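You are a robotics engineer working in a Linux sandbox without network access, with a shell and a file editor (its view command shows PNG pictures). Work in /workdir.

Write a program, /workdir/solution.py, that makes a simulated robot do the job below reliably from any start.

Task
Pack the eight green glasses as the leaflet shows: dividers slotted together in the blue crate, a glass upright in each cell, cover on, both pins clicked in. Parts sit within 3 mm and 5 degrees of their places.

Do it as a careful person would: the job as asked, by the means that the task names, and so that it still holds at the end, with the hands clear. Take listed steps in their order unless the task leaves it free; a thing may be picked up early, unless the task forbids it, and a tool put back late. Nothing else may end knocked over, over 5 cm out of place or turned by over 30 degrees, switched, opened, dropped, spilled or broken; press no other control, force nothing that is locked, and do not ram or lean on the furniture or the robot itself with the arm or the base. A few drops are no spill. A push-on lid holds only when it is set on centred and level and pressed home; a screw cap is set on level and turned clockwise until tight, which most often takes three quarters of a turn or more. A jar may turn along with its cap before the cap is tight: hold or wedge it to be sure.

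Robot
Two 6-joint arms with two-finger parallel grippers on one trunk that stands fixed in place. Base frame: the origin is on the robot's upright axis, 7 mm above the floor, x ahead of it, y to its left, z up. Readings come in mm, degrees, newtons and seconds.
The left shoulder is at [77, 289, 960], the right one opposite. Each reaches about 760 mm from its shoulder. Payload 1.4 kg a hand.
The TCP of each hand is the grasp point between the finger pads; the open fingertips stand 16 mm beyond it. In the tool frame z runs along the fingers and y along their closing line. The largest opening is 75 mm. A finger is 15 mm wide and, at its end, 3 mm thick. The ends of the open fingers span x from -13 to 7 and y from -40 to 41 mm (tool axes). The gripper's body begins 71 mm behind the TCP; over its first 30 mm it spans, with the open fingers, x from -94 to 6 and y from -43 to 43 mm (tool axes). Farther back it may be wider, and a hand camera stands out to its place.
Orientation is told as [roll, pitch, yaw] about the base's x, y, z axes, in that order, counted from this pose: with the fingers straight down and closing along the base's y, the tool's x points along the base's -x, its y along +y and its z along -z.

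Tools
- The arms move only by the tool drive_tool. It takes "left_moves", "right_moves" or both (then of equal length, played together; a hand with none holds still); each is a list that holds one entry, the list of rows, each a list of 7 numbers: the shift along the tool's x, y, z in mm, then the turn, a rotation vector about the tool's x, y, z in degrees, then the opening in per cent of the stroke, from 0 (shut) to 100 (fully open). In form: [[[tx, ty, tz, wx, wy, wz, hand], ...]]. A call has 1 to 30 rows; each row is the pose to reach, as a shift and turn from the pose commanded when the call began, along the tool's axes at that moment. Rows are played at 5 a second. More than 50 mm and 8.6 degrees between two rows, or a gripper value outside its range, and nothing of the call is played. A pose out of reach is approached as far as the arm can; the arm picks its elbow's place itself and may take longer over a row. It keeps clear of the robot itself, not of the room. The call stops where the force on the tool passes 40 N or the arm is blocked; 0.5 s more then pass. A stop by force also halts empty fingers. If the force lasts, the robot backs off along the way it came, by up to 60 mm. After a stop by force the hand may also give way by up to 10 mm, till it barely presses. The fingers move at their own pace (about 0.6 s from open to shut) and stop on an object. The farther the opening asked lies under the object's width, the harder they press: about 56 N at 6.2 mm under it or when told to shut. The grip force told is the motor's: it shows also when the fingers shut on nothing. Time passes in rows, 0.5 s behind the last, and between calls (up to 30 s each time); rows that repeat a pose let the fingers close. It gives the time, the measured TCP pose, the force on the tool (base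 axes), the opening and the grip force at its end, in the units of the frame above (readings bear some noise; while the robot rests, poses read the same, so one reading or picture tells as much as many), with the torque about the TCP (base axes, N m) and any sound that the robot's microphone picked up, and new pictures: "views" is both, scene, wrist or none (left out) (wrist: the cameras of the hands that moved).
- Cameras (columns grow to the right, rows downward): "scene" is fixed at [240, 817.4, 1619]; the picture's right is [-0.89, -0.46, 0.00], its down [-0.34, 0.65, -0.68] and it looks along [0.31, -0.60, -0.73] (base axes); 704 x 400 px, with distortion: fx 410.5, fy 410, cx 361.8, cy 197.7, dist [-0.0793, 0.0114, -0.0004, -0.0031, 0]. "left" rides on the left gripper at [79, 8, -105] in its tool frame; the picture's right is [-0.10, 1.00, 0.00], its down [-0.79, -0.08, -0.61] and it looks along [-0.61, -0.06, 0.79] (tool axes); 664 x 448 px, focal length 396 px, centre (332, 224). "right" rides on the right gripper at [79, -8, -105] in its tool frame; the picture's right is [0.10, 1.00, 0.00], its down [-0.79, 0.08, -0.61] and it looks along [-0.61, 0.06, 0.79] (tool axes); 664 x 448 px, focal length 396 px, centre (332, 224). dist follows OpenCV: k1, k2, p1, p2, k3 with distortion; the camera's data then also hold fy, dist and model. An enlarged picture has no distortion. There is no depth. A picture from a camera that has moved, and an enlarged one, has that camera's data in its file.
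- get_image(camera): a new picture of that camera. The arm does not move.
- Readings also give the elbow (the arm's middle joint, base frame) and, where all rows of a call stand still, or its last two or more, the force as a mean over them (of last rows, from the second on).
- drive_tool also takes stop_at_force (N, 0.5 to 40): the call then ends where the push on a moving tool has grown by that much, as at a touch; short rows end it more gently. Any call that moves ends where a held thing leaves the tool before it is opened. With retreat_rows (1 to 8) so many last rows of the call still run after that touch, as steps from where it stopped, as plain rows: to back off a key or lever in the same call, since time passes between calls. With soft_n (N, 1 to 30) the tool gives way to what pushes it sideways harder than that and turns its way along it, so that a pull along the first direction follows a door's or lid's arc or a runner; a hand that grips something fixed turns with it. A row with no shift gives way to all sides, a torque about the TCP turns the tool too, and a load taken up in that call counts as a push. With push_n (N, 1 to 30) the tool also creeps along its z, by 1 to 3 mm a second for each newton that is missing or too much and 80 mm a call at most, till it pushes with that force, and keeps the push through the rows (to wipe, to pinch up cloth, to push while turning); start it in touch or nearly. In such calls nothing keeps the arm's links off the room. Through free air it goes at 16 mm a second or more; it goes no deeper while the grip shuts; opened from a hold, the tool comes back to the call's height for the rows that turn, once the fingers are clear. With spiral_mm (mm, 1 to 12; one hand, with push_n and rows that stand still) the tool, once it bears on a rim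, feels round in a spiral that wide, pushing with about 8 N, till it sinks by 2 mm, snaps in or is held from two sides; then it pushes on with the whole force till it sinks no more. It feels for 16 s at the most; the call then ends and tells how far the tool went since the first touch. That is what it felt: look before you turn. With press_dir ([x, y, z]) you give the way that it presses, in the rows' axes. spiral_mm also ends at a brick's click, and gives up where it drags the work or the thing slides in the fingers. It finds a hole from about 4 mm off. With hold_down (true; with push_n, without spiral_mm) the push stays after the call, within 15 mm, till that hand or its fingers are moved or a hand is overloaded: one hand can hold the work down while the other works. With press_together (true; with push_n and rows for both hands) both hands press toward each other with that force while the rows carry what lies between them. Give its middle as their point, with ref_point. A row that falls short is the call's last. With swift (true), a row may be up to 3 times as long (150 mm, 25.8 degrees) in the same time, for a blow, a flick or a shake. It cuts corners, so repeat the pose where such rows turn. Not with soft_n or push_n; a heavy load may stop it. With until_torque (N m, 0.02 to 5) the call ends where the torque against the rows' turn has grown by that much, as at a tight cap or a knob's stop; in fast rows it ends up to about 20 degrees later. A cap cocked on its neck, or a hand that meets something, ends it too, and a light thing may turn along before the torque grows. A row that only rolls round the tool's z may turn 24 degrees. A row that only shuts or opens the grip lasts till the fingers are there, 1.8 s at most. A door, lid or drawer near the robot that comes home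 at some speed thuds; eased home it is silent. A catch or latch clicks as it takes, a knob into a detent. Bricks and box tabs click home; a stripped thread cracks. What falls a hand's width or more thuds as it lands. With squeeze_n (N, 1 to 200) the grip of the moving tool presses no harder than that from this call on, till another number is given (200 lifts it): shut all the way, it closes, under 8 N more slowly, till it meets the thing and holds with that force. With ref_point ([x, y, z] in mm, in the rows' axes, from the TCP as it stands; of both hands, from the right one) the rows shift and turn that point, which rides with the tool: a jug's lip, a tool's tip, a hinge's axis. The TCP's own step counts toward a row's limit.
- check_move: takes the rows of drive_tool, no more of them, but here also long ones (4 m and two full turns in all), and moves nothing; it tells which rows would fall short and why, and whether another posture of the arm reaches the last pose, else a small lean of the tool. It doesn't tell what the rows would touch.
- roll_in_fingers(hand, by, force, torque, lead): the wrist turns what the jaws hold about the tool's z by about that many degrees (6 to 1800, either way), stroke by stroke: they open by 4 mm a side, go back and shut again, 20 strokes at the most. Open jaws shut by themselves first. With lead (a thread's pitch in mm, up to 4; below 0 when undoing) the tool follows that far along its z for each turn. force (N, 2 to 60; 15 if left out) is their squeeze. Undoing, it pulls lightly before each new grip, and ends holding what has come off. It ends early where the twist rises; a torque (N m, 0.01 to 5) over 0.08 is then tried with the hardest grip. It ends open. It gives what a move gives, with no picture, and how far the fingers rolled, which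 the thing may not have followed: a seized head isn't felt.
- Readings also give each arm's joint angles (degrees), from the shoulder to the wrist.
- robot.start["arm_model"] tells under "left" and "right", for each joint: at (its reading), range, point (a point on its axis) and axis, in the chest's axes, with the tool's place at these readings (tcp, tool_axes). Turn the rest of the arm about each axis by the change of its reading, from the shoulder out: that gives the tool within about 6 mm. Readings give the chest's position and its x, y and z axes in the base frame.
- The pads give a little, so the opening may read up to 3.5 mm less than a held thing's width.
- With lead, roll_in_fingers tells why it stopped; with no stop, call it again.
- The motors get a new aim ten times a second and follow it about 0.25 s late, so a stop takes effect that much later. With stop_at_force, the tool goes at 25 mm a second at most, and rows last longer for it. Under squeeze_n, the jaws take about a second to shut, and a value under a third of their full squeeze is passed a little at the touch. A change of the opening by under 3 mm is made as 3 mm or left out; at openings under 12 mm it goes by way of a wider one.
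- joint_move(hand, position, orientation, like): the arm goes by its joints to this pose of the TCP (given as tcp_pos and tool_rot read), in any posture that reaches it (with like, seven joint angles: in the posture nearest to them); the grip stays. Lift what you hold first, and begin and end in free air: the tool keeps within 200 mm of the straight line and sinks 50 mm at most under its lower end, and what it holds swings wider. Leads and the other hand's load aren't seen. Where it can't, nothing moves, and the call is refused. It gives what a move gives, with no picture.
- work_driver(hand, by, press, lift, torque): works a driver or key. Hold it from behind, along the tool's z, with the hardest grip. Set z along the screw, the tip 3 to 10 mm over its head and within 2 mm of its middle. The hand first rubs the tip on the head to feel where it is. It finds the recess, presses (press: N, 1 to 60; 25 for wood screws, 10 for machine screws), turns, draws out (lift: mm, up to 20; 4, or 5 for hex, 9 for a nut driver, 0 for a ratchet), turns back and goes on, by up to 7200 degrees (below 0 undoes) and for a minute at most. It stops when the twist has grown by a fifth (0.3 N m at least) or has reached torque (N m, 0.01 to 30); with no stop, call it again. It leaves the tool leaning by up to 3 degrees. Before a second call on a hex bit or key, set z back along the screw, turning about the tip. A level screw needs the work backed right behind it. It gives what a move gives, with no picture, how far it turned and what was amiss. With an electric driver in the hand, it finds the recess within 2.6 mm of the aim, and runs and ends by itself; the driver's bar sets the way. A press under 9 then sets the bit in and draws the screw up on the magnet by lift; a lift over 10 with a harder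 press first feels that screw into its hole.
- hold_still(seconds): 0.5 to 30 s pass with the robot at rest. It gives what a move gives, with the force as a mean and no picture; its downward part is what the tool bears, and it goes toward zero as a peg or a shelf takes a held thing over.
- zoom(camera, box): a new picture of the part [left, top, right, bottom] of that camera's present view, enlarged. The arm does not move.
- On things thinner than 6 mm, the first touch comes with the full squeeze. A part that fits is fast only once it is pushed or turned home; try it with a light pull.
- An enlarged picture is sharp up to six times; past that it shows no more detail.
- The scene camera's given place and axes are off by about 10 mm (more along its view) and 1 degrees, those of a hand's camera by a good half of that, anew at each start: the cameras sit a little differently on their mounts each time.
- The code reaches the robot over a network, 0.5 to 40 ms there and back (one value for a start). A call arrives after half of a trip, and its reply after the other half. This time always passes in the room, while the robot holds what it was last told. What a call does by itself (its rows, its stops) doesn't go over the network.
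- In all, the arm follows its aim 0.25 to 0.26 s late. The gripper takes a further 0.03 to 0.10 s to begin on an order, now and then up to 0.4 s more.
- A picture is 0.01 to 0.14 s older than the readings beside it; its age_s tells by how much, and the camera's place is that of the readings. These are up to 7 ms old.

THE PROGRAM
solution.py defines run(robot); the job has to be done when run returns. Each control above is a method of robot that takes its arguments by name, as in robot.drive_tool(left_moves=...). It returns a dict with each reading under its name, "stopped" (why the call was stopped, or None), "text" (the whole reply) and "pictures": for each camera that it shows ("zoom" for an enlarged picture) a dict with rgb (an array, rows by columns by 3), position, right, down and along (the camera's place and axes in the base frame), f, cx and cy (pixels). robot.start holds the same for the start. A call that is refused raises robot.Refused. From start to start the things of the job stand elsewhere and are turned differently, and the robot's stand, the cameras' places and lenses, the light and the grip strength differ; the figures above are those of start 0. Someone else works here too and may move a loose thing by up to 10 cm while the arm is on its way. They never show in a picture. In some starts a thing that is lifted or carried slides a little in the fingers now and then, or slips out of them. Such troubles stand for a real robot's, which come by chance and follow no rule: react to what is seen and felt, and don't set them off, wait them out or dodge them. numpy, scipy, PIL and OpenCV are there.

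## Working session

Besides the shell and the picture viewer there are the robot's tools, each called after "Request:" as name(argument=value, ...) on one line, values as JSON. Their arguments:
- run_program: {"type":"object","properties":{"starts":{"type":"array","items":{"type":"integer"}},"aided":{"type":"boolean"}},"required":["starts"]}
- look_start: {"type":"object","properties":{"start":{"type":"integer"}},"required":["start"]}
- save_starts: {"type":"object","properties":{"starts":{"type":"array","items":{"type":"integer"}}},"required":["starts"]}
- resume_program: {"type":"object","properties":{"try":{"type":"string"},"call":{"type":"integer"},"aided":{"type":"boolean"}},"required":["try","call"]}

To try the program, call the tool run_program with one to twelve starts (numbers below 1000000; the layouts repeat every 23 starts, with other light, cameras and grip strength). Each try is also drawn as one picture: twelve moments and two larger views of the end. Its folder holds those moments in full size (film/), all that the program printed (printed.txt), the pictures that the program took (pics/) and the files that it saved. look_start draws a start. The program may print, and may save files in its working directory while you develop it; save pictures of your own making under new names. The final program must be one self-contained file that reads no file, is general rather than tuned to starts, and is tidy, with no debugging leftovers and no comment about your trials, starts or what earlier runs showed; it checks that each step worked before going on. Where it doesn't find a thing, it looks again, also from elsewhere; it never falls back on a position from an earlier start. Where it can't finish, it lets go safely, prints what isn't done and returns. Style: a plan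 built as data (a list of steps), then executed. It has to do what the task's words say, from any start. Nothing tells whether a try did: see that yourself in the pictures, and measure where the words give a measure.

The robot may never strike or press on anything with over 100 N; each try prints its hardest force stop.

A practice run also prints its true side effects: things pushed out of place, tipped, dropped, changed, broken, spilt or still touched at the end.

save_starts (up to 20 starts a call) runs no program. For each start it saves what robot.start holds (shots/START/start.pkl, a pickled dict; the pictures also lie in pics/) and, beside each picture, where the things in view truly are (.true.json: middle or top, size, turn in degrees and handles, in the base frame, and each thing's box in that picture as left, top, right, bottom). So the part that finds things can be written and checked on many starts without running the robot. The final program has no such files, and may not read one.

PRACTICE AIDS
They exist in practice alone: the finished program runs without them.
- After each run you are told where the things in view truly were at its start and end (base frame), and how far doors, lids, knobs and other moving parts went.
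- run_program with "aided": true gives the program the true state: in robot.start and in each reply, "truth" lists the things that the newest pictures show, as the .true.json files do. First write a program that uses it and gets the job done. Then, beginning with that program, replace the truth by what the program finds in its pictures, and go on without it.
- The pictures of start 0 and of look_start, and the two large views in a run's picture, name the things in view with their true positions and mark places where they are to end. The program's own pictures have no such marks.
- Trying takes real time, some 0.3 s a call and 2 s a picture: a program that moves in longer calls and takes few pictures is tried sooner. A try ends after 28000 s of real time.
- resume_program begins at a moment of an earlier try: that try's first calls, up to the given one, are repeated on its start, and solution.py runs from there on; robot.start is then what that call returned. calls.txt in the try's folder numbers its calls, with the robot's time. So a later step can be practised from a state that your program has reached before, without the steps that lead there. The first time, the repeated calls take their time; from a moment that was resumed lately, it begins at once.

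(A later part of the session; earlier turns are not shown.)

```bash
cd /workdir && cat src/i_hands.py
```

```text
# ---------------------------------------------------------------- handling

# Where a thing is offered to its seat, one after the other: along the fingers' plane, across it, and turned.
OFFERS = [(0, 0, 0), (0, 0, 0), (-2.5, 0, 0), (2.5, 0, 0), (0, 2, 0), (0, -2, 0),
          (0, 0, 0), (0, 0, 0), (-2.5, 0, 0), (2.5, 0, 0), (-5, 0, 0), (5, 0, 0),
          (0, 0, 0), (0, 0, 0.8), (0, 0, -0.8), (-2, -2, 0), (2, 2, 0), (-8, 0, 0),
          (0, 0, 0), (2, -2, 0), (-2, 2, 0), (0, -4.5, 0), (0, 4.5, 0), (8, 0, 0)]
PUSHES = (4, 8, 12, 15, 18, 21, 24, 27, 30, 33, 35)  # N on a pin
SLIDES = [shift(x, 0, z) @ spin(y=pitch) for x, z, pitch in
          [(4, 0, 0), (-4, 0, 0), (8, 0, 0), (-8, 0, 0), (0, 4, 0), (0, 8, 0), (0, -4, 0), (0, 0, 5), (0, 0, -5),
           (0, 0, 10), (0, 0, -10), (0, 4, 5), (0, 4, -5)]]


def raised(tool, height):
    return shift(z=height) @ tool


def backed_off(tool, distance):
    """The pose from which open fingers go straight down over what they are to grip."""
    return pose(distance * unit(UP - tool[2, 1] * tool[:3, 1])) @ tool


def clicked(arm):
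    return 'snap' in arm.heard or 'click' in arm.heard


class Packer(Scout):
    """Takes things, carries them and puts them into their seats."""

    def __init__(self, robot):
        super().__init__(robot)
        self.chooser = Chooser(self.bench, list(self.arms.values()))

    def see_held(self, arm, picture):
        """Measures how the thing sits in the fingers."""
        kind = arm.held.kind
        if not arm.holding:
            raise Trouble(f'the {kind.name} has slipped out of the hand')
        shape = self.bench.crate_shape() if kind is CRATE else kind.shape
        found = refit(picture, placed(shape, arm.grasp), arm.tool, 2.5, (1.5, 0.6, 1.5, 1.8, 2, 1.8), SLIDES, 0.2)
        if found.share > kind.shares[0] and found.count > 11:
            arm.hold = inverse(arm.tool) @ found.frame @ arm.grasp
            if found.share > kind.shares[1]:
                arm.grasp = arm.hold

    def opening(self, tool, thing, width):
        """An opening that leaves the fingers as much room outside as inside."""
        gap = gaps(self.bench.blocks([thing]), balls_at(tool[None], gripper_balls(width + SPARE)))[0]
        return width + np.clip(SPARE / 2 + gap, 5, 14)

    def take(self, arm, thing, move):
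        """Brings the open fingers down over a thing and grips it."""
        kind = thing.kind
        hold, width = kind.holds[move.twin, move.grip], kind.widths[move.grip]
        opening, arm.opening = self.opening(thing.frame @ hold, thing, width), STROKE
        thing.shun(hold)  # until it has worked
        picture = self.bench.peek(arm, backed_off(thing.frame @ hold, 55), thing.hull, kind.aside)
        if not self.see_thing(picture, thing, *((6, 0.55) if thing.looks < 2 else (3, 0.3))):
            raise Trouble(f'the {kind.name} is not where it was')
        arm.opening = opening
        self.bench.travel(arm, backed_off(thing.frame @ hold, 45))
        arm.settle(backed_off(thing.frame @ hold, 30), (opening - width) / 6)
        arm.slide(thing.frame @ hold, 9)
        if np.linalg.norm(difference(arm.tool, thing.frame @ hold)[:3]) > 9:
            raise Trouble(f'the hand does not get down to the {kind.name}')
        self.close_on(arm, thing, move, 2.5)
        thing.qualms, thing.looks = 0.0, 0

    def close_on(self, arm, thing, move, slack):
        """Grips the thing that is between the open fingers."""
        def see_grip(picture):
            if not self.see_thing(picture, thing, slack, 0.3):
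                raise Trouble(f'the {kind.name} is not between the fingers')
            return thing.frame @ kind.holds[move.twin, move.grip]

        kind = thing.kind
        grip, width = kind.grips[move.grip], kind.widths[move.grip]
        arm.home_in(see_grip, 1.2)
        before = arm.tool
        for squeeze in (6, 200) if kind.round else (200,):
            arm.grip(0, squeeze_n=squeeze)
            if not max(0.45 * width, width - 4.8) < arm.width < 1.04 * width + 0.9:
                raise Trouble(f'the fingers missed the {kind.name}')
        slip = difference(inverse(grip), inverse(before) @ thing.frame @ kind.twins[move.twin])
        arm.grasp = arm.hold = inverse(grip) @ nudge(slip * [1, 0, 1, 0, 1, 0])
        arm.held, thing.frame, thing.seat = thing, before @ arm.hold, None
        for part in self.bench.packed if kind is CRATE else ():
            part.seat = kind.twins[move.twin] @ part.seat
        self.bench.vacate(thing)

    def lift(self, arm):
        arm.slide(raised(arm.tool, arm.held.kind.lift), 16)
        self.see_held(arm, arm.picture())

    def regrip(self, arm, move):
        """Stands the held divider beside its rack and grips it anew: edge-on, a slide in the fingers hardly shows."""
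        thing = arm.held
        grip = thing.kind.grips[move.grip]
        frames = np.array([levelled(thing.frame) @ shift(y=y) for y in (-14, 14)])
        frame = frames[gaps(self.bench.blocks([thing]), balls_at(frames @ grip, gripper_balls(12))).argmax()]
        arm.slide(raised(arm.tool, 35))
        self.bench.travel(arm, raised(frame @ grip, thing.kind.lift + 20))
        arm.settle(raised(frame @ grip, 45), 1.5)
        arm.slide(raised(frame @ grip, 5), 6)
        arm.held, rack, thing.frame = None, thing.frame, frame
        arm.grip(12)
        arm.slide(frame @ grip)
        self.close_on(arm, thing, move._replace(twin=0), 5)
        self.lift(arm)
        thing.frame = rack

    def let_go(self, arm):
        thing = arm.held
        thing.frame, arm.held = arm.tool @ arm.hold, None
        self.bench.set_crate(self.bench.crate.frame)
        arm.press(0)
        arm.grip(self.opening(arm.tool, thing, arm.width + 1.5))
        arm.slide(backed_off(arm.tool, 50), 16)

    def set_down(self, arm, frame):
        kind = arm.held.kind
        self.bench.travel(arm, raised(frame @ inverse(arm.hold), kind.lift))
        self.see_held(arm, arm.picture())
        arm.settle(raised(frame @ inverse(arm.hold), 20), 1.2, 16)
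        arm.slide(raised(frame @ inverse(arm.hold), -6), 5)
        arm.press(2)
        self.let_go(arm)

    def over(self, arm, seat, height, offer=(0, 0, 0)):
        """The tool's pose when what it holds is so high over that seat."""
        frame = self.bench.crate.frame @ shift(z=height) @ seat
        return frame @ shift(*offer[:2]) @ spin(z=offer[2]) @ inverse(arm.hold)

    def height(self, arm, seat):
        """How high the held thing is over its seat."""
        return (inverse(self.bench.crate.frame @ seat) @ arm.tool @ arm.hold)[2, 3]

    def approach(self, arm, seat):
        """Takes the held thing high over its seat, making sure of the crate on the way."""
        kind, crate = arm.held.kind, self.bench.crate
        for _ in range(2):
            picture = self.bench.peek(arm, self.over(arm, seat, kind.lift), apply(crate.frame, CRATE_POINTS))
            self.see_held(arm, picture)
            if self.see_crate(arm, picture, *((0.8, 0.25) if kind is COVER else (7, 0.55))):
                break
            self.locate_crate(self.use(HANDS[arm.hand == 'left']) if kind is COVER else arm)
            self.use(arm.hand)
        self.bench.travel(arm, self.over(arm, seat, kind.lift))
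        arm.settle(self.over(arm, seat, kind.lift - 10), 2.5)

    def align(self, arm, seat, height, offer, within):
        """Sees the held thing and the crate in one picture, and brings the thing to that height over its seat."""
        def see_both(picture):
            self.see_held(arm, picture)
            if arm.held.kind is not COVER and not self.see_crate(arm, picture, 2, 0.4) and height > 1:
                raise Trouble('the crate is not where it was')
            return self.over(arm, seat, height, offer)

        arm.home_in(see_both, within)

    def offer(self, arm, seat, offer):
        """Lowers the held thing gently into the mouth of its seat; tells whether it went in."""
        kind = arm.held.kind
        for height in (kind.entry + 6, kind.entry - 14, 10)[:3 if kind.entry > 20 else 1]:
            arm.slide(self.over(arm, seat, height, offer), 7)
            if self.height(arm, seat) > height + 8:
                return False
            if height > kind.entry:
                self.align(arm, seat, kind.entry + 4, offer, 1.5 if kind is GLASS else 0.8)
        if kind is GLASS:  # nothing guides it to the middle of its cell
            self.align(arm, seat, 0.7, (0.9, 0, 0), 0.6)
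        elif kind is PIN:  # pressed this far, it stands firmly enough for the last push
            arm.slide(self.over(arm, seat, 0, offer), 7)
            for force in PUSHES[:3]:
                arm.press(force, self.over(arm, seat, 0, offer))
        else:
            arm.slide(self.over(arm, seat, -3, offer), 7)
            arm.press(4)
        return self.height(arm, seat) < {PIN: 6, COVER: 3}.get(kind, 7) or clicked(arm)

    def insert(self, arm, seat, move):
        """Offers the held thing to its seat till it goes in, and leaves it there."""
        thing, arm.heard, in_place = arm.held, '', False
        for count, offer in enumerate(OFFERS):
            try:
                if count and count % 6 == 0 and thing.kind in (LONG, SHORT) and not self.bench.strays(thing.kind):
                    self.regrip(arm, move)
                if count % 3 == 0 or not in_place:
                    self.approach(arm, seat)
                if self.offer(arm, seat, offer):
                    break
                in_place = True
            except Trouble:
                in_place = False
                if not arm.holding:
                    raise
            arm.slide(raised(arm.tool, max(thing.kind.entry + 8 - self.height(arm, seat), 8)))
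        else:
            raise Trouble(f'the {thing.kind.name} does not go into its seat')
        self.leave_in(arm, seat)

    def leave_in(self, arm, seat):
        """Lets go of a thing in its seat and checks how it sits."""
        thing = arm.held
        self.let_go(arm)
        thing.seat, thing.clicked = seat, clicked(arm)
        self.bench.set_crate(self.bench.crate.frame)
        self.confirm(arm, thing)

    def ease_cover_down(self):
        """Wiggles a cover that is pinned at one end and has sprung onto the crate's rim at the other."""
        self.search(COVER)
        cover, seat = self.chooser.next_of(COVER)
        move, _ = self.chooser.route(cover, cover.frame)
        arm = self.use(HANDS[move.arm])
        self.take(arm, cover, move)
        seat = facing(seat, inverse(self.bench.crate.frame) @ cover.frame)
        with contextlib.suppress(Trouble):
            for x, y, _ in [*ring([(0, 5)]), (0, 0, 0)]:
                arm.slide(self.over(arm, seat, -2, (x, y, 0)), 4)
        self.leave_in(arm, seat)

    def click_in(self, pin):
        """Presses with the shut fingertips on the head of a pin that stands in its hole, till it clicks."""
        def see_head(look):
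            if not self.see_crate(arm, look, 2, 0.3):
                raise Trouble('the crate is not where it was')
            return raised(pose(askew) @ pin.frame @ touch, 13)

        bench = self.bench
        which, touch = self.chooser.push(pin)
        arm = self.use(HANDS[which])
        arm.opening = STROKE
        picture = bench.peek(arm, raised(pin.frame @ touch, 45), np.r_[pin.hull, apply(bench.crate.frame, CRATE_POINTS)])
        if not self.see_crate(arm, picture, 7):
            picture = self.locate_crate(arm)
        askew = (self.confirm(arm, pin, picture) - pin.frame)[:3] @ [0, 0, PIN_LENGTH, 1] * [1, 1, 0]
        askew -= np.clip(askew, -1.5, 1.5)
        arm.opening, arm.heard = 0, ''
        bench.travel(arm, raised(pose(askew) @ pin.frame @ touch, 30))
        arm.slide(raised(pose(askew) @ pin.frame @ touch, 16))
        arm.home_in(see_head, 0.8)
        arm.slide(pose(askew) @ pin.frame @ touch, 5)
        with contextlib.suppress(Trouble):  # as the pin snaps home, the hand may be stopped
            for force in PUSHES:
                arm.press(force, pin.frame @ touch)
                if clicked(arm) or force > 8 and np.hypot(*arm.misses(pin.frame @ touch)[0, :2]) > 8:
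                    break
            arm.press(4)
        pin.clicked = clicked(arm)
        arm.slide(raised(arm.tool, 40))

    def carry(self, kind):
        """Brings one thing of this kind into a seat, if need be by way of stopovers at which it is gripped anew."""
        bench = self.bench
        thing, seat = self.chooser.next_of(kind)
        for _ in range(4):
            goal = bench.crate.frame @ seat
            if thing.seat is None and not self.inspect(self.use(self.chooser.likely_hand(thing, goal)), thing):
                break
            move, frame = self.chooser.route(thing, goal)
            arm = self.use(HANDS[move.arm])
            if kind is COVER:  # it will veil the crate, so that is measured beforehand
                tool = raised(goal @ kind.holds[move.goal_twin, move.grip], kind.lift)
                if not self.see_crate(arm, bench.peek(arm, tool, apply(bench.crate.frame, CRATE_POINTS)), 7):
                    self.locate_crate(arm)
                    break
            self.take(arm, thing, move)
            self.lift(arm)
            if frame is goal:
                self.insert(arm, seat @ kind.twins[move.goal_twin], move)
                break
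            self.set_down(arm, frame @ kind.twins[move.goal_twin])

    def move_crate(self):
        """Moves the crate, while it is still light, to where it is easier to pack; tells whether that was needed."""
        bench = self.bench
        better = not any(thing.kind is GLASS for thing in bench.packed) and self.chooser.crate_move()
        if better:
            move, frame = better
            arm = self.use(HANDS[move.arm])
            before = bench.crate.frame
            self.locate_crate(arm)
            if np.linalg.norm(difference(before, bench.crate.frame)) < 8:
                self.take(arm, bench.crate, move)
                self.lift(arm)
                self.set_down(arm, frame @ CRATE.twins[move.goal_twin])
                self.locate_crate(arm)
        return bool(better)

    def fill(self, kind):
        """One more step toward having a thing in each seat of its kind; tells whether all are seen to be there."""
        bench = self.bench
        proud = [pin for pin in bench.packed if pin.kind is PIN and not pin.clicked]
        if kind is PIN and bench.vacant(COVER):
            self.ease_cover_down()
        elif proud:
            self.click_in(proud[0])
            self.confirm(self.busy, *bench.of(COVER))
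        elif bench.vacant(kind):
            self.search(kind)
            if not self.move_crate():
                self.carry(kind)
        else:
            picture = self.locate_crate(self.busy)
            for thing in bench.of(kind) if kind.round else ():
                self.confirm(self.busy, thing, picture)
            return not bench.vacant(kind)
        return False

    def recover(self):
        """Frees the working hand after a mishap: what it still holds goes back to where it was taken from."""
        arm = self.busy
        if arm is None:
            return
        if not arm.holding:
            if arm.held:
                self.bench.lose(arm.held, arm.tool @ arm.hold)
                self.robot.hold_still(seconds=4)
            arm.held = None
            arm.grip(min(max(arm.width + 6, 12), STROKE))
        if arm.tool[2, 3] < self.bench.table + 150:
            arm.slide(raised(arm.tool, 45))
        if arm.held:
            self.set_down(arm, arm.held.frame)

    def clear_hands(self):
        if self.busy and self.busy.held:
            self.recover()
        for arm in self.arms.values():
            self.rest(arm)
        return True
```

```bash
cd /workdir && cat src/_head.py src/b_shapes.py src/b_things.py
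```

```text
"""Packs eight glasses: dividers into the crate, a glass into each cell, cover on, both pins in."""
import contextlib
import copy
import itertools
import math
from collections import namedtuple
from dataclasses import dataclass
from functools import lru_cache

import cv2
import numpy as np
from scipy import ndimage
from scipy.optimize import linear_sum_assignment
from scipy.spatial.transform import Rotation

# ---------------------------------------------------------------- shapes
# A shape tells which of its edges an eye sees. An edge sample is a point, the edge's direction,
# the side on which its cue is the stronger, and that cue.

Edges = namedtuple('Edges', 'points along side cue')
ANY, BRIGHT, DARK, YELLOW, RED, GREEN, RIM = range(7)
CUE_WEIGHTS = np.array([[0, 0, 0, 0], [0.58, 0.58, 0.58, 0], [-0.75, -0.55, -0.2, 0], [0.4, 0.3, -0.7, 0],
                        [0, -0.7, -0.7, 0], [0, 0, 0, 1], [0, 0, 0, 1]], np.float32)


def join(groups):
    return Edges(*(np.concatenate(column) for column in zip(*groups)))


def keep(edges, chosen):
    return Edges(*(column[chosen] for column in edges))


def line(start, end, side, cue, step=4.5):
    start, end = np.array(start, float), np.array(end, float)
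    count = max(1, round(np.linalg.norm(end - start) / step))
    points = start + np.outer((np.arange(count) + 0.5) / count, end - start)
    return Edges(points, np.tile(unit(end - start), (count, 1)), np.tile(side, (count, 1)), np.full(count, cue))


def circle(centre, radius, sign, cue, count):
    angle = (np.arange(count) + 0.5) * 2 * np.pi / count
    out = np.stack([np.cos(angle), np.sin(angle), 0 * angle], 1)
    return Edges(centre + radius * out, np.cross(UP, out), sign * out, np.full(count, cue))


def mirrored(edges, *axes):
    for axis in axes:
        flip = 1 - 2 * np.eye(3)[axis]
        edges = join([edges, Edges(edges.points * flip, edges.along * flip, edges.side * flip, edges.cue)])
    return edges


def box(length, width, low, high):
    return (-length, -width, low), (length, width, high)


def corners(low, high):
    return np.array(list(itertools.product(*zip(low, high))), float)


def unhidden(edges, eye, blocks):
    """The edge samples whose line of sight passes through none of the boxes."""
    sight = unit(eye - edges.points)[:, None] + 1e-9
    near = (blocks[:, 0] + 0.05 - edges.points[:, None]) / sight
    far = (blocks[:, 1] - 0.05 - edges.points[:, None]) / sight
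    enter, leave = np.minimum(near, far).max(-1), np.maximum(near, far).min(-1)
    return keep(edges, ~(leave > np.maximum(enter, 0) + 0.1).any(1))


def paired(*blocks):
    """Boxes (low, high) and their twins half a turn round."""
    blocks = np.array(blocks, float)
    return np.sort(np.concatenate([blocks, blocks * [-1, -1, 1]]), axis=1)


def placed(shape, frame):
    """The shape as it lies at this frame."""
    def edges_seen(eye):
        edges = shape(apply(inverse(frame), eye))
        return Edges(apply(frame, edges.points), edges.along @ frame[:3, :3].T, edges.side @ frame[:3, :3].T, edges.cue)
    return edges_seen


def together(shapes):
    return lambda eye: join([shape(eye) for shape in shapes])


def rounded(shape, radius):
    """The silhouette of the shape grown by this radius."""
    def edges_seen(eye):
        edges = shape(eye)
        inward = unit(np.cross(edges.along, eye - edges.points))
        inward *= np.sign((inward * edges.side).sum(1, keepdims=True))
        return edges._replace(points=edges.points - radius * inward, side=inward)
    return edges_seen


class Boxy:
    """Straight edges, hidden by the part's own boxes."""

    def __init__(self, edges, blocks):
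        self.edges, self.blocks = edges, blocks

    def __call__(self, eye):
        return unhidden(self.edges, eye, self.blocks)


class Plate:
    """The silhouette of an anticlockwise (x, z) outline with some thickness along y."""

    def __init__(self, outline, half, cue):
        points = np.array([(x, 0.0, z) for x, z in outline])
        ahead = np.roll(points, -1, 0)
        normals = unit(np.cross([0, 1, 0], ahead - points))
        thick = np.array([0.0, half, 0.0])
        groups, faces = [], []
        for start, end, normal, before in zip(points, ahead, normals, np.roll(normals, 1, 0)):
            step = 4.0 if abs(normal[2]) > 0.9 else 2.0
            for side in (thick, -thick):
                groups.append(line(start + side, end + side, -normal - unit(side), cue, step))
                faces += [(normal, unit(side))] * len(groups[-1].cue)
            if np.cross(normal, before)[1] > 0:
                in_slot = abs(start[0]) < points[:, 0].max() - 5  # there the plate's own shade lies behind
                groups.append(line(start - thick * 0.6, start + thick * 0.6, -normal - before,
                                   BRIGHT if in_slot else cue, 0.42))
                faces += [(normal, before)] * len(groups[-1].cue)
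        self.edges, self.faces = join(groups), np.array(faces)

    def __call__(self, eye):
        facing = np.einsum('nkj,nj->nk', self.faces, eye - self.edges.points)
        return keep(self.edges, facing.prod(1) < 0)


def limbs(low, high, eye, cue, step):
    """The two contour lines of a cone between the (z, radius) pairs."""
    slope = (high[1] - low[1]) / (high[0] - low[0])
    cosine = (low[1] + slope * (eye[2] - low[0])) / (math.hypot(eye[0], eye[1]) + 1e-9)
    found = []
    for sign in (1, -1) if abs(cosine) < 1 else ():
        angle = math.atan2(eye[1], eye[0]) + sign * math.acos(cosine)
        out = np.array([math.cos(angle), math.sin(angle), 0.0])
        found.append(line(out * low[1] + UP * low[0], out * high[1] + UP * high[0], -out, cue, step))
    return found


class Turned:
    """The silhouette of an opaque body with a (z, radius) profile."""

    def __init__(self, profile, cue):
        self.profile, self.cue = np.array(profile, float), cue
        self.rings = join([circle(UP * z, r, -1, cue, int(r * 4)) for z, r in profile])
        self.levels = np.arange(profile[0][0], profile[-1][0] + 0.01, 0.5)
        self.radii = np.interp(self.levels, *self.profile.T)

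    def __call__(self, eye):
        groups = [self.rings]
        for low, high in zip(self.profile[:-1], self.profile[1:]):
            groups += limbs(low, high, eye, self.cue, 1.5) if high[0] - low[0] > 1 else []
        edges = join(groups)
        depths = np.array([0.7, 1.5, 2.5, 4, 6, 8, 11, 14, 18, 22, 27, 32, 38])
        passed = edges.points[:, None] + unit(eye - edges.points)[:, None] * np.r_[depths, -depths][:, None]
        inside = np.hypot(passed[..., 0], passed[..., 1]) < np.interp(passed[..., 2], *self.profile.T, 0, 0) - 0.08
        return keep(edges, ~inside.any(1))


# The crate's frame is at the middle of its underside, x along its length.
CRATE_LENGTH, CRATE_BODY, CRATE_WIDTH = 165.5, 135.5, 67.3
INNER_LENGTH, INNER_WIDTH, LIP = 126.4, 58.4, 2.2
FLOOR, FLANGE_LOW, LEDGE, CRATE_TOP = 4.0, 24.2, 36.0, 46.0
HOLE = 152.4


def crate_shapes():
    flange = mirrored(join([
        line((CRATE_LENGTH, 0, LEDGE), (CRATE_LENGTH, CRATE_WIDTH - 2, LEDGE), UP, ANY),
        line((CRATE_BODY + 2, CRATE_WIDTH, LEDGE), (CRATE_LENGTH - 2, CRATE_WIDTH, LEDGE), UP, ANY, 3),
        line((CRATE_LENGTH, 0, FLANGE_LOW), (CRATE_LENGTH, CRATE_WIDTH - 2, FLANGE_LOW), UP, ANY, 8),
        line((CRATE_BODY + 2, CRATE_WIDTH, FLANGE_LOW), (CRATE_LENGTH - 2, CRATE_WIDTH, FLANGE_LOW), UP, ANY, 6),
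        line((CRATE_LENGTH, CRATE_WIDTH, FLANGE_LOW + 2), (CRATE_LENGTH, CRATE_WIDTH, LEDGE - 2), UP, ANY)]), 0, 1)
    holes = mirrored(circle(np.array([HOLE, 0, LEDGE]), 4.25, 1, BRIGHT, 12), 0)
    lip = mirrored(join([
        line((INNER_LENGTH, 8, CRATE_TOP), (INNER_LENGTH, INNER_WIDTH - 2, CRATE_TOP), (1, 0, 0), BRIGHT, 5),
        line((8, INNER_WIDTH, CRATE_TOP), (56, INNER_WIDTH, CRATE_TOP), (0, 1, 0), BRIGHT, 5),
        line((72, INNER_WIDTH, CRATE_TOP), (124, INNER_WIDTH, CRATE_TOP), (0, 1, 0), BRIGHT, 5),
        line((INNER_LENGTH + LIP, 0, CRATE_TOP), (INNER_LENGTH + LIP, 56, CRATE_TOP), (-1, 0, 0), BRIGHT, 10),
        line((0, INNER_WIDTH + LIP, CRATE_TOP), (124, INNER_WIDTH + LIP, CRATE_TOP), (0, -1, 0), BRIGHT, 10)]), 0, 1)
    floor = mirrored(join([
        line((INNER_LENGTH, 10, FLOOR), (INNER_LENGTH, INNER_WIDTH - 6, FLOOR), (-1, 0, 0), BRIGHT, 7),
        line((10, INNER_WIDTH, FLOOR), (54, INNER_WIDTH, FLOOR), (0, -1, 0), BRIGHT, 7),
        line((74, INNER_WIDTH, FLOOR), (120, INNER_WIDTH, FLOOR), (0, -1, 0), BRIGHT, 7)]), 0, 1)
    walls = paired(((INNER_LENGTH, -CRATE_WIDTH, FLANGE_LOW), (CRATE_LENGTH, CRATE_WIDTH, LEDGE)),
                   ((INNER_LENGTH, -CRATE_WIDTH, 0), (CRATE_BODY, CRATE_WIDTH, LEDGE)),
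                   ((-CRATE_BODY, INNER_WIDTH, 0), (CRATE_BODY, CRATE_WIDTH, LEDGE)),
                   ((INNER_LENGTH, -INNER_WIDTH - LIP, 0), (INNER_LENGTH + LIP, INNER_WIDTH + LIP, CRATE_TOP)),
                   ((-INNER_LENGTH - LIP, INNER_WIDTH, 0), (INNER_LENGTH + LIP, INNER_WIDTH + LIP, CRATE_TOP)))
    return (Boxy(join([flange, holes, lip, floor]), walls), Boxy(join([flange, holes, lip]), walls),
            Boxy(keep(flange, abs(flange.points[:, 1]) > 26), np.r_[walls, paired(((-134, -66, 0), (134, 66, 77)))]))


EMPTY_CRATE, CRATE_RIM, CRATE_FLANGES = crate_shapes()

# The other parts' frames are also at the middle of their undersides; the pin's is at its tip.
BOARD = 8.0
LONG_HALF, SHORT_HALF, DIVIDER_HEIGHT, PITCH = 126.0, 58.0, 40.0, 64.0
COVER_LENGTH, COVER_WIDTH, COVER_HEIGHT, TAB, TAB_WIDTH = 134.1, 66.2, 41.0, 4.3, 21.8
HANDLE_LENGTH, HANDLE_TOP = 35.0, 65.0
HOLDER_SIZE, HOLDER_HOLE = (40.4, 10.4, 17.0), 30.0
GLASS_HEIGHT, GLASS_RADIUS = 66.0, 24.5
PIN_PROFILE = [(0, 2.75), (1.9, 3.95), (16.3, 3.95), (16.31, 9.5), (20, 9.5), (22.9, 7.95), (34.3, 7.95),
               (38.6, 10.55), (41.5, 10.55), (42.4, 9.8)]
PIN_SHAFT, PIN_LENGTH = 16.3, 42.4


def divider_shape(half, slots, slots_up):
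    edge = [(half, 36), (half - 2, 40)]
    for x in slots:
        edge += [(x + 3.8, 40), (x + 1.8, 36), (x + 1.8, 19.5), (x - 1.8, 19.5), (x - 1.8, 36), (x - 3.8, 40)]
    outline = [(2 - half, 0), (half - 2, 0), (half, 2)] + edge + [(2 - half, 40), (-half, 36), (-half, 2)]
    if slots_up:
        return Plate(outline, 1.5, YELLOW)
    creases = mirrored(line((half, -0.9, 38), (half, 0.9, 38), (-1, 0, 1), BRIGHT, 0.42), 0)
    return together([Plate([(-x, DIVIDER_HEIGHT - z) for x, z in outline], 1.5, YELLOW),
                     lambda eye: keep(creases, creases.points[:, 0] * eye[0] > half ** 2)])


def divider_top(half):
    """The lit upper face, which is what shows of a divider in the crate."""
    edges = mirrored(line((8, 1.5, DIVIDER_HEIGHT), (half - 6, 1.5, DIVIDER_HEIGHT), (0, -1, 0), BRIGHT, 5), 0, 1)
    edges = keep(edges, abs(edges.points[:, 0] % PITCH - PITCH / 2) < 26)
    return lambda eye: edges


def cover_shape():
    top = mirrored(join([line((0, 64.9, 39.4), (132, 64.9, 39.4), (0, -1, 0), BRIGHT),
                         line((132.8, 0, 39.4), (132.8, 64, 39.4), (-1, 0, 0), BRIGHT)]), 0, 1)
    tabs = mirrored(join([line((165.2, 0, TAB), (165.2, TAB_WIDTH - 1, TAB), UP, ANY, 3),
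                          line((COVER_LENGTH + 2, TAB_WIDTH, TAB), (164, TAB_WIDTH, TAB), UP, ANY)]), 0, 1)
    holes = mirrored(circle(np.array([HOLE, 0, TAB]), 5.05, 1, BRIGHT, 16), 0)
    blocks = np.array([box(HANDLE_LENGTH, 7, COVER_HEIGHT, HANDLE_TOP), box(COVER_LENGTH, COVER_WIDTH, 0, 40)])
    return together([rounded(Boxy(top, blocks[:1]), 1.3), Boxy(join([tabs, holes]), blocks),
                     rounded(Plate([(-32, 44), (32, 44), (32, 62), (-32, 62)], 4, DARK), 2.9)])


def holder_shape():
    length, width, height = HOLDER_SIZE
    top = mirrored(join([line((0, width, height), (length - 2, width, height), UP, ANY),
                         line((length, 0, height), (length, width - 1, height), UP, ANY)]), 0, 1)
    edges = join([top, mirrored(circle(np.array([HOLDER_HOLE, 0, height]), 4.5, 1, BRIGHT, 16), 0)])
    return lambda eye: edges


GLASS_PATCH = Turned([(0, 20.5), (GLASS_HEIGHT, 24.1)], GREEN)
GLASS_RIM = circle(UP * (GLASS_HEIGHT - 1), 23.15, 1, RIM, 48)
GLASS_FLOOR, GLASS_FOOT = circle(UP * 10.5, 19.6, -1, GREEN, 28), circle(UP * 0, 21.8, -1, ANY, 28)


def glass_shape(eye):
    """The rim, the floor as far as it shows through the mouth, and the contour; from aside, the green patch."""
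    if eye[2] - GLASS_HEIGHT < 0.05 * math.hypot(eye[0], eye[1]):
        return GLASS_PATCH(eye)
    through = GLASS_FLOOR.points + (eye - GLASS_FLOOR.points) * (GLASS_HEIGHT - 10.5) / max(eye[2] - 10.5, 1)
    outer = ((GLASS_FOOT.points - eye) * GLASS_FOOT.side).sum(1) > 0.06 * eye[2]
    return join([GLASS_RIM, keep(GLASS_FLOOR, np.hypot(through[:, 0], through[:, 1]) < 20),
                 keep(GLASS_FOOT, outer == (eye[2] > 0))] + limbs((4, 22), (58, 24.3), eye, ANY, 6))


# One finger's outline in the tool frame, y counted outward from its pad.
FINGER_FRONT = np.array([(4.6, 0, 15.3), (4.6, 2.9, 16), (7.0, 5.5, -10.4), (7.7, 6.7, -17.4), (10.7, 16.8, -49.7),
                         (11.4, 19.6, -56.5), (12.4, 19.4, -67)])
FINGER_BACK = np.array([(4.6, 0, 15.3), (-4.6, 0, 15.3), (-10.2, 0, 11.1), (-21.8, 0, -3.7), (-43.5, 0, -37.7),
                        (-62, 0, -63)])
STROKE = 75.0


def finger_edges(width):
    groups = [line(a, b, (0, 1, 1), BRIGHT, 0.5 if k == 0 else 1.5)
              for k, (a, b) in enumerate(zip(FINGER_FRONT[:4], FINGER_FRONT[1:5]))]
    groups += [line(a, b, (-1, -1, 1), BRIGHT, 1.5) for a, b in zip(FINGER_BACK[:4], FINGER_BACK[1:5])]
    edges = join(groups)
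    return mirrored(edges._replace(points=edges.points + [0, width / 2, 0]), 1)


def gripper_hulls(width):
    """Convex pieces of the gripper that its own camera sees."""
    pieces = [np.r_[FINGER_FRONT[:4], FINGER_BACK[:4]], np.r_[FINGER_FRONT[3:], FINGER_BACK[3:], [(12.4, 0, -67)]]]
    hulls = [(piece + [0, width / 2, 0]) * [1, sign, 1] for piece in pieces for sign in (1, -1)]
    return hulls + [corners((-20, width / 2 - 36, -80), (12.6, width / 2 + 19, -67.5)),
                    corners((-20, -35, -85), (13.4, 44, -77))]


def hand_balls():
    """The shut hand as balls (x, y, z, radius) in the tool frame, and how each moves as the hand opens."""
    balls, spread = [], []
    for z in (15, 10, 4, -4, -12, -22, -35, -50, -65):
        front, thick = (np.interp(-z, -FINGER_FRONT[1:, 2], FINGER_FRONT[1:, k]) for k in (0, 1))
        back = np.interp(-z, -FINGER_BACK[1:, 2], FINGER_BACK[1:, 0])
        for x, y, sign in itertools.product((front, (2 * front + back) / 3, back), (0, thick), (1, -1)):
            balls.append((x, sign * y, z, 0))
            spread.append((0, sign / 2, 0, 0))
    return np.r_[balls, HAND_BODY], np.r_[spread, 0 * HAND_BODY]


HAND_BODY = np.array([(x, y, -82, 15) for x in (-82, -42, 0) for y in (-32, 0, 32)]
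                     + [(92, 0, -120, 26), (50, 0, -135, 15), (-44, 0, -125, 32), (-44, 0, -166, 36)], float)
SHUT_HAND, HAND_SPREAD = hand_balls()


def gripper_balls(widths):
    return SHUT_HAND + np.multiply.outer(widths, HAND_SPREAD)

# ---------------------------------------------------------------- kinds of things

SPARE = 7.0  # how much wider than the thing the fingers open where room is short


def grips(places, leans):
    """Tool poses on a thing: at these (x, z) places, closing along its y and leaning camera-down about that line."""
    return np.array([shift(x, 0, z) @ spin(y=-lean) @ pose(axes=FINGERS_DOWN) for x, z in places for lean in leans])


def bite(tools, depth):
    """The same grips, drawn back till the fingertips reach `depth` under each place."""
    lowest = (tools[:, 2, :3] @ FINGER_BACK.T).min(1)
    return np.array([tool @ shift(z=(depth + low) / -tool[2, 2]) for tool, low in zip(tools, lowest)])


def ring(levels, count=8):
    return np.concatenate([circle(UP * z, radius, 1, ANY, count).points for z, radius in levels])


def lattice(low, high, step=34.0):
    return np.array(list(itertools.product(*(np.linspace(a, b, 1 + math.ceil((b - a) / step))
                                             for a, b in zip(low, high)))))


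@dataclass(eq=False)
class Kind:
    """What a sort of thing looks like, how much room it takes and how it is handled."""
    name: str
    count: int
    shape: object
    bulk: list
    colour: str
    grips: object = ()
    widths: object = 0.0  # between the fingers, for each grip
    qualms: object = 0.0  # how much worse than the best each grip is
    weight: float = 0.0
    entry: float = 0.0  # how far over its seat it meets the seat's rim
    lift: float = 0.0  # how far it goes straight up and down
    aside: float = 0.0  # how far from its plane a camera has to be to see it well
    play: tuple = (2.5, 2.5, 1, 0.7, 0.7, 0.7)  # how it can be shifted and turned in its seat
    perches: tuple = ()  # how it can be stuck over its seat
    leeway: float = 2.3  # how far it may be seen off its seat before it is put in anew
    shares: tuple = (0.45, 0.85)  # of its edges that must show in the hand for it to be seen, and to be seen well
    round: bool = False
    seated: object = None  # what shows of it in its seat, where that is not all of it
    opaque: object = None  # the corners of what can't be seen through, where that is not all of it

    def __post_init__(self):
        self.hull = np.concatenate([ring([(low[2], high[0]), (high[2], high[0])], 12) if self.round
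                                    else lattice(low, high) for low, high in self.bulk])
        self.opaque = self.hull if self.opaque is None else self.opaque
        self.seated = self.seated or self.shape
        self.middle = (self.hull.min(0) + self.hull.max(0)) / 2
        self.twins = np.array([spin(z=angle) for angle in range(0, 360, 10 if self.round else 180)])
        self.holds = self.twins[:, None] @ np.reshape(self.grips, (-1, 4, 4))
        self.widths, self.qualms = (np.broadcast_to(values, len(self.grips)) for values in (self.widths, self.qualms))

    def centred(self, frame):
        """What shows of a thing that is turned like this frame, as a shape about its middle."""
        return placed(GLASS_PATCH if self is GLASS and tilt(frame) > 35 else self.shape, pose(-self.middle))


def divider(name, count, half, slots, slots_up, offsets):
    places = [(x, DIVIDER_HEIGHT - 8) for x in offsets]
    deep, shallow = (bite(grips(places, range(-30, 41, 5)), depth) for depth in (14, 8))
    tools = np.r_[deep, shallow]
    qualms = 0.2 * (tools[:, 0, 3] / 30) ** 2 + np.repeat([0, 0.7], len(deep))
    return Kind(name, count, divider_shape(half, slots, slots_up), [box(half, 1.5, 0, DIVIDER_HEIGHT)], 'yellow', tools,
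                widths=3, qualms=qualms, weight=half / 300, entry=CRATE_TOP - FLOOR, lift=66, aside=64,
                play=(0.3, 0.6, 3, 0.1, 2, 0.4), perches=[shift(z=height) for height in (5, 12, 20, 28)],
                seated=divider_top(half))


def round_grips(depth, *groups):
    """Grips, widths and qualms from groups of them; the fingertips reach `depth` beyond the thing's axis."""
    rows = ((tool @ shift(1.3, 0, depth - 16), *rest) for tools, *rest in groups for tool in tools)
    return map(np.array, zip(*rows))


def endwise(length, off_axis):
    return [shift(z=length / 2) @ spin(x=way) @ shift(z=-off_axis) for way in (90, -90)], length


ACROSS = (75, 90, 105, -75, -90, -105)
GLASS_GRIPS = round_grips(
    12.5, (grips([(0, GLASS_HEIGHT - 8)], range(-55, 81, 5)), 48.5, 0),
    # for a glass that has fallen over:
    (grips([(0, 20)], ACROSS), 46, 2), (grips([(0, 46)], ACROSS), 48, 2),
    (grips([(0, 12)], (130, 150, -130)), 45.4, 2), (*endwise(GLASS_HEIGHT, 16), 3))
PIN_GRIPS = round_grips(
    6.5, (grips([(0, 29)], (15, 30, 40, 46, 50, 55, 60, 125, -125, *ACROSS)), 21, 0),
    (grips([(0, 39)], (-56, -62, -68)), 21, 0), (grips([(0, 39)], (-45, -50)), 21, 0.5),
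    (grips([(0, 29)], (0, -15)), 21, 0.8),  # the head hides the tip from the camera
    # for a pin that lies hemmed in:
    (grips([(0, 19), (0, 39)], ACROSS), 20.5, 1.5), (grips([(0, 7)], ACROSS[3:]), 7.9, 2), (*endwise(PIN_LENGTH, 0), 2))

LONG = divider('long divider', 1, LONG_HALF, (PITCH, 0, -PITCH), True, (-38, -28, 26, 36))
SHORT = divider('short divider', 3, SHORT_HALF, (0,), False, (-36, -28, -20))
GLASS = Kind('glass', 8, glass_shape, [box(GLASS_RADIUS, GLASS_RADIUS, 0, GLASS_HEIGHT)], 'green', *GLASS_GRIPS,
             weight=1.6, entry=CRATE_TOP - FLOOR, lift=85, play=(4, 4, 0.2, 0.2, 0.2, 0.01), round=True,
             leeway=1.9, shares=(0.6, 0.6), seated=lambda eye: GLASS_RIM)
COVER = Kind('cover', 1, cover_shape(),
             [box(COVER_LENGTH, COVER_WIDTH, 0, COVER_HEIGHT), box(CRATE_LENGTH, TAB_WIDTH, 0, TAB),
              box(HANDLE_LENGTH, 7, COVER_HEIGHT, HANDLE_TOP)], 'blue',
             bite(grips([(0, HANDLE_TOP - 10)], range(-30, 46, 5)), 9),
             widths=14, weight=2.0, entry=CRATE_TOP - LEDGE, lift=55, play=(3, 3, 3, 2, 2, 1),
             perches=[shift(z=10)] + [shift(z=5) @ spin(2 * x, y) for x, y, _ in ring([(0, 2.1)], 4)],
             opaque=corners(*box(HANDLE_LENGTH, 7, COVER_HEIGHT, HANDLE_TOP)))
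PIN = Kind('pin', 2, Turned(PIN_PROFILE, RED), [box(10.5, 10.5, PIN_SHAFT, PIN_LENGTH), box(4, 4, 0, PIN_SHAFT)],
           'red', *PIN_GRIPS, weight=0.1, entry=PIN_SHAFT, lift=62, play=(1, 1, 4, 3, 3, 0.01),
           perches=[shift(z=5), shift(z=10)] + [shift(z=9) @ pose(axes=turn(lean)) for lean in ring([(0, 13)])],
           round=True, seated=Turned(PIN_PROFILE[3:], RED))
PIN_HEAD = Kind('pin', 0, PIN.shape, PIN.bulk, 'red', grips([(0, PIN_LENGTH)], range(-35, 56, 5)) @ shift(z=-16),
                widths=-SPARE, lift=30, round=True)
CRATE = Kind('crate', 1, EMPTY_CRATE, [box(CRATE_BODY, CRATE_WIDTH, 0, FLOOR), *EMPTY_CRATE.blocks], 'blue',
             shift(y=(INNER_WIDTH + CRATE_WIDTH) / 2) @ bite(grips([(-40, 38), (24, 38)], range(-20, 41, 10)), 24),
             widths=10.5, weight=4.4, lift=25)
HOLDER = Kind('pin holder', 1, holder_shape(), [box(*HOLDER_SIZE[:2], 0, HOLDER_SIZE[2])], 'white')
SEATS = {  # where the parts go, in the crate's frame
    LONG: [shift(z=FLOOR)],
    SHORT: [shift(k * PITCH, 0, FLOOR) @ spin(z=90) for k in (-1, 0, 1)],
    GLASS: [shift(x, y, FLOOR) for x in (-96, -32, 32, 96) for y in (-30, 30)],
    COVER: [shift(z=LEDGE)],
    PIN: [shift(x, 0, LEDGE + TAB - PIN_SHAFT) for x in (-HOLE, HOLE)],
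}


class Thing:
    def __init__(self, kind, frame):
        if kind.round:
            frame = frame @ spin(z=math.degrees(math.atan2(frame[2, 1], frame[2, 0])))  # its y is level
        self.kind, self.frame = kind, frame
        self.seat = None  # its pose in the crate's frame, once it is there
        self.leeway = kind.leeway
        self.clicked = False
        self.looks = 0  # each close look at it is from another side
        self.qualms = 0.0  # about the ways of taking it that have failed

    @property
    def middle(self):
        return apply(self.frame, self.kind.middle)

    @property
    def hull(self):
        return apply(self.frame, self.kind.hull)

    def best_side(self, place):
        """The direction from which it is best seen by an arm that stands at this place."""
        return UP + self.frame[:3, 1] * np.sign(self.frame[:3, 1] @ (place - self.middle)) * self.kind.aside / 120

    def shun(self, hold):
        alike = np.linalg.norm((self.kind.holds - hold) * [1, 1, 1, 0.04], axis=(2, 3)) < 0.7
        self.qualms = self.qualms + 1.5 * alike

    def is_at(self, other):
        return self.kind is other.kind and np.linalg.norm(self.middle - other.middle) < 18

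    def is_in(self, seat):
        return self.seat is not None and np.allclose(self.seat[:3, 3], seat[:3, 3])

    def contains(self, point):
        size = np.maximum(self.kind.hull.max(0) - self.kind.middle, 14) * 1.1
        return (abs(apply(inverse(self.frame), point) - self.kind.middle) < size).all()
```

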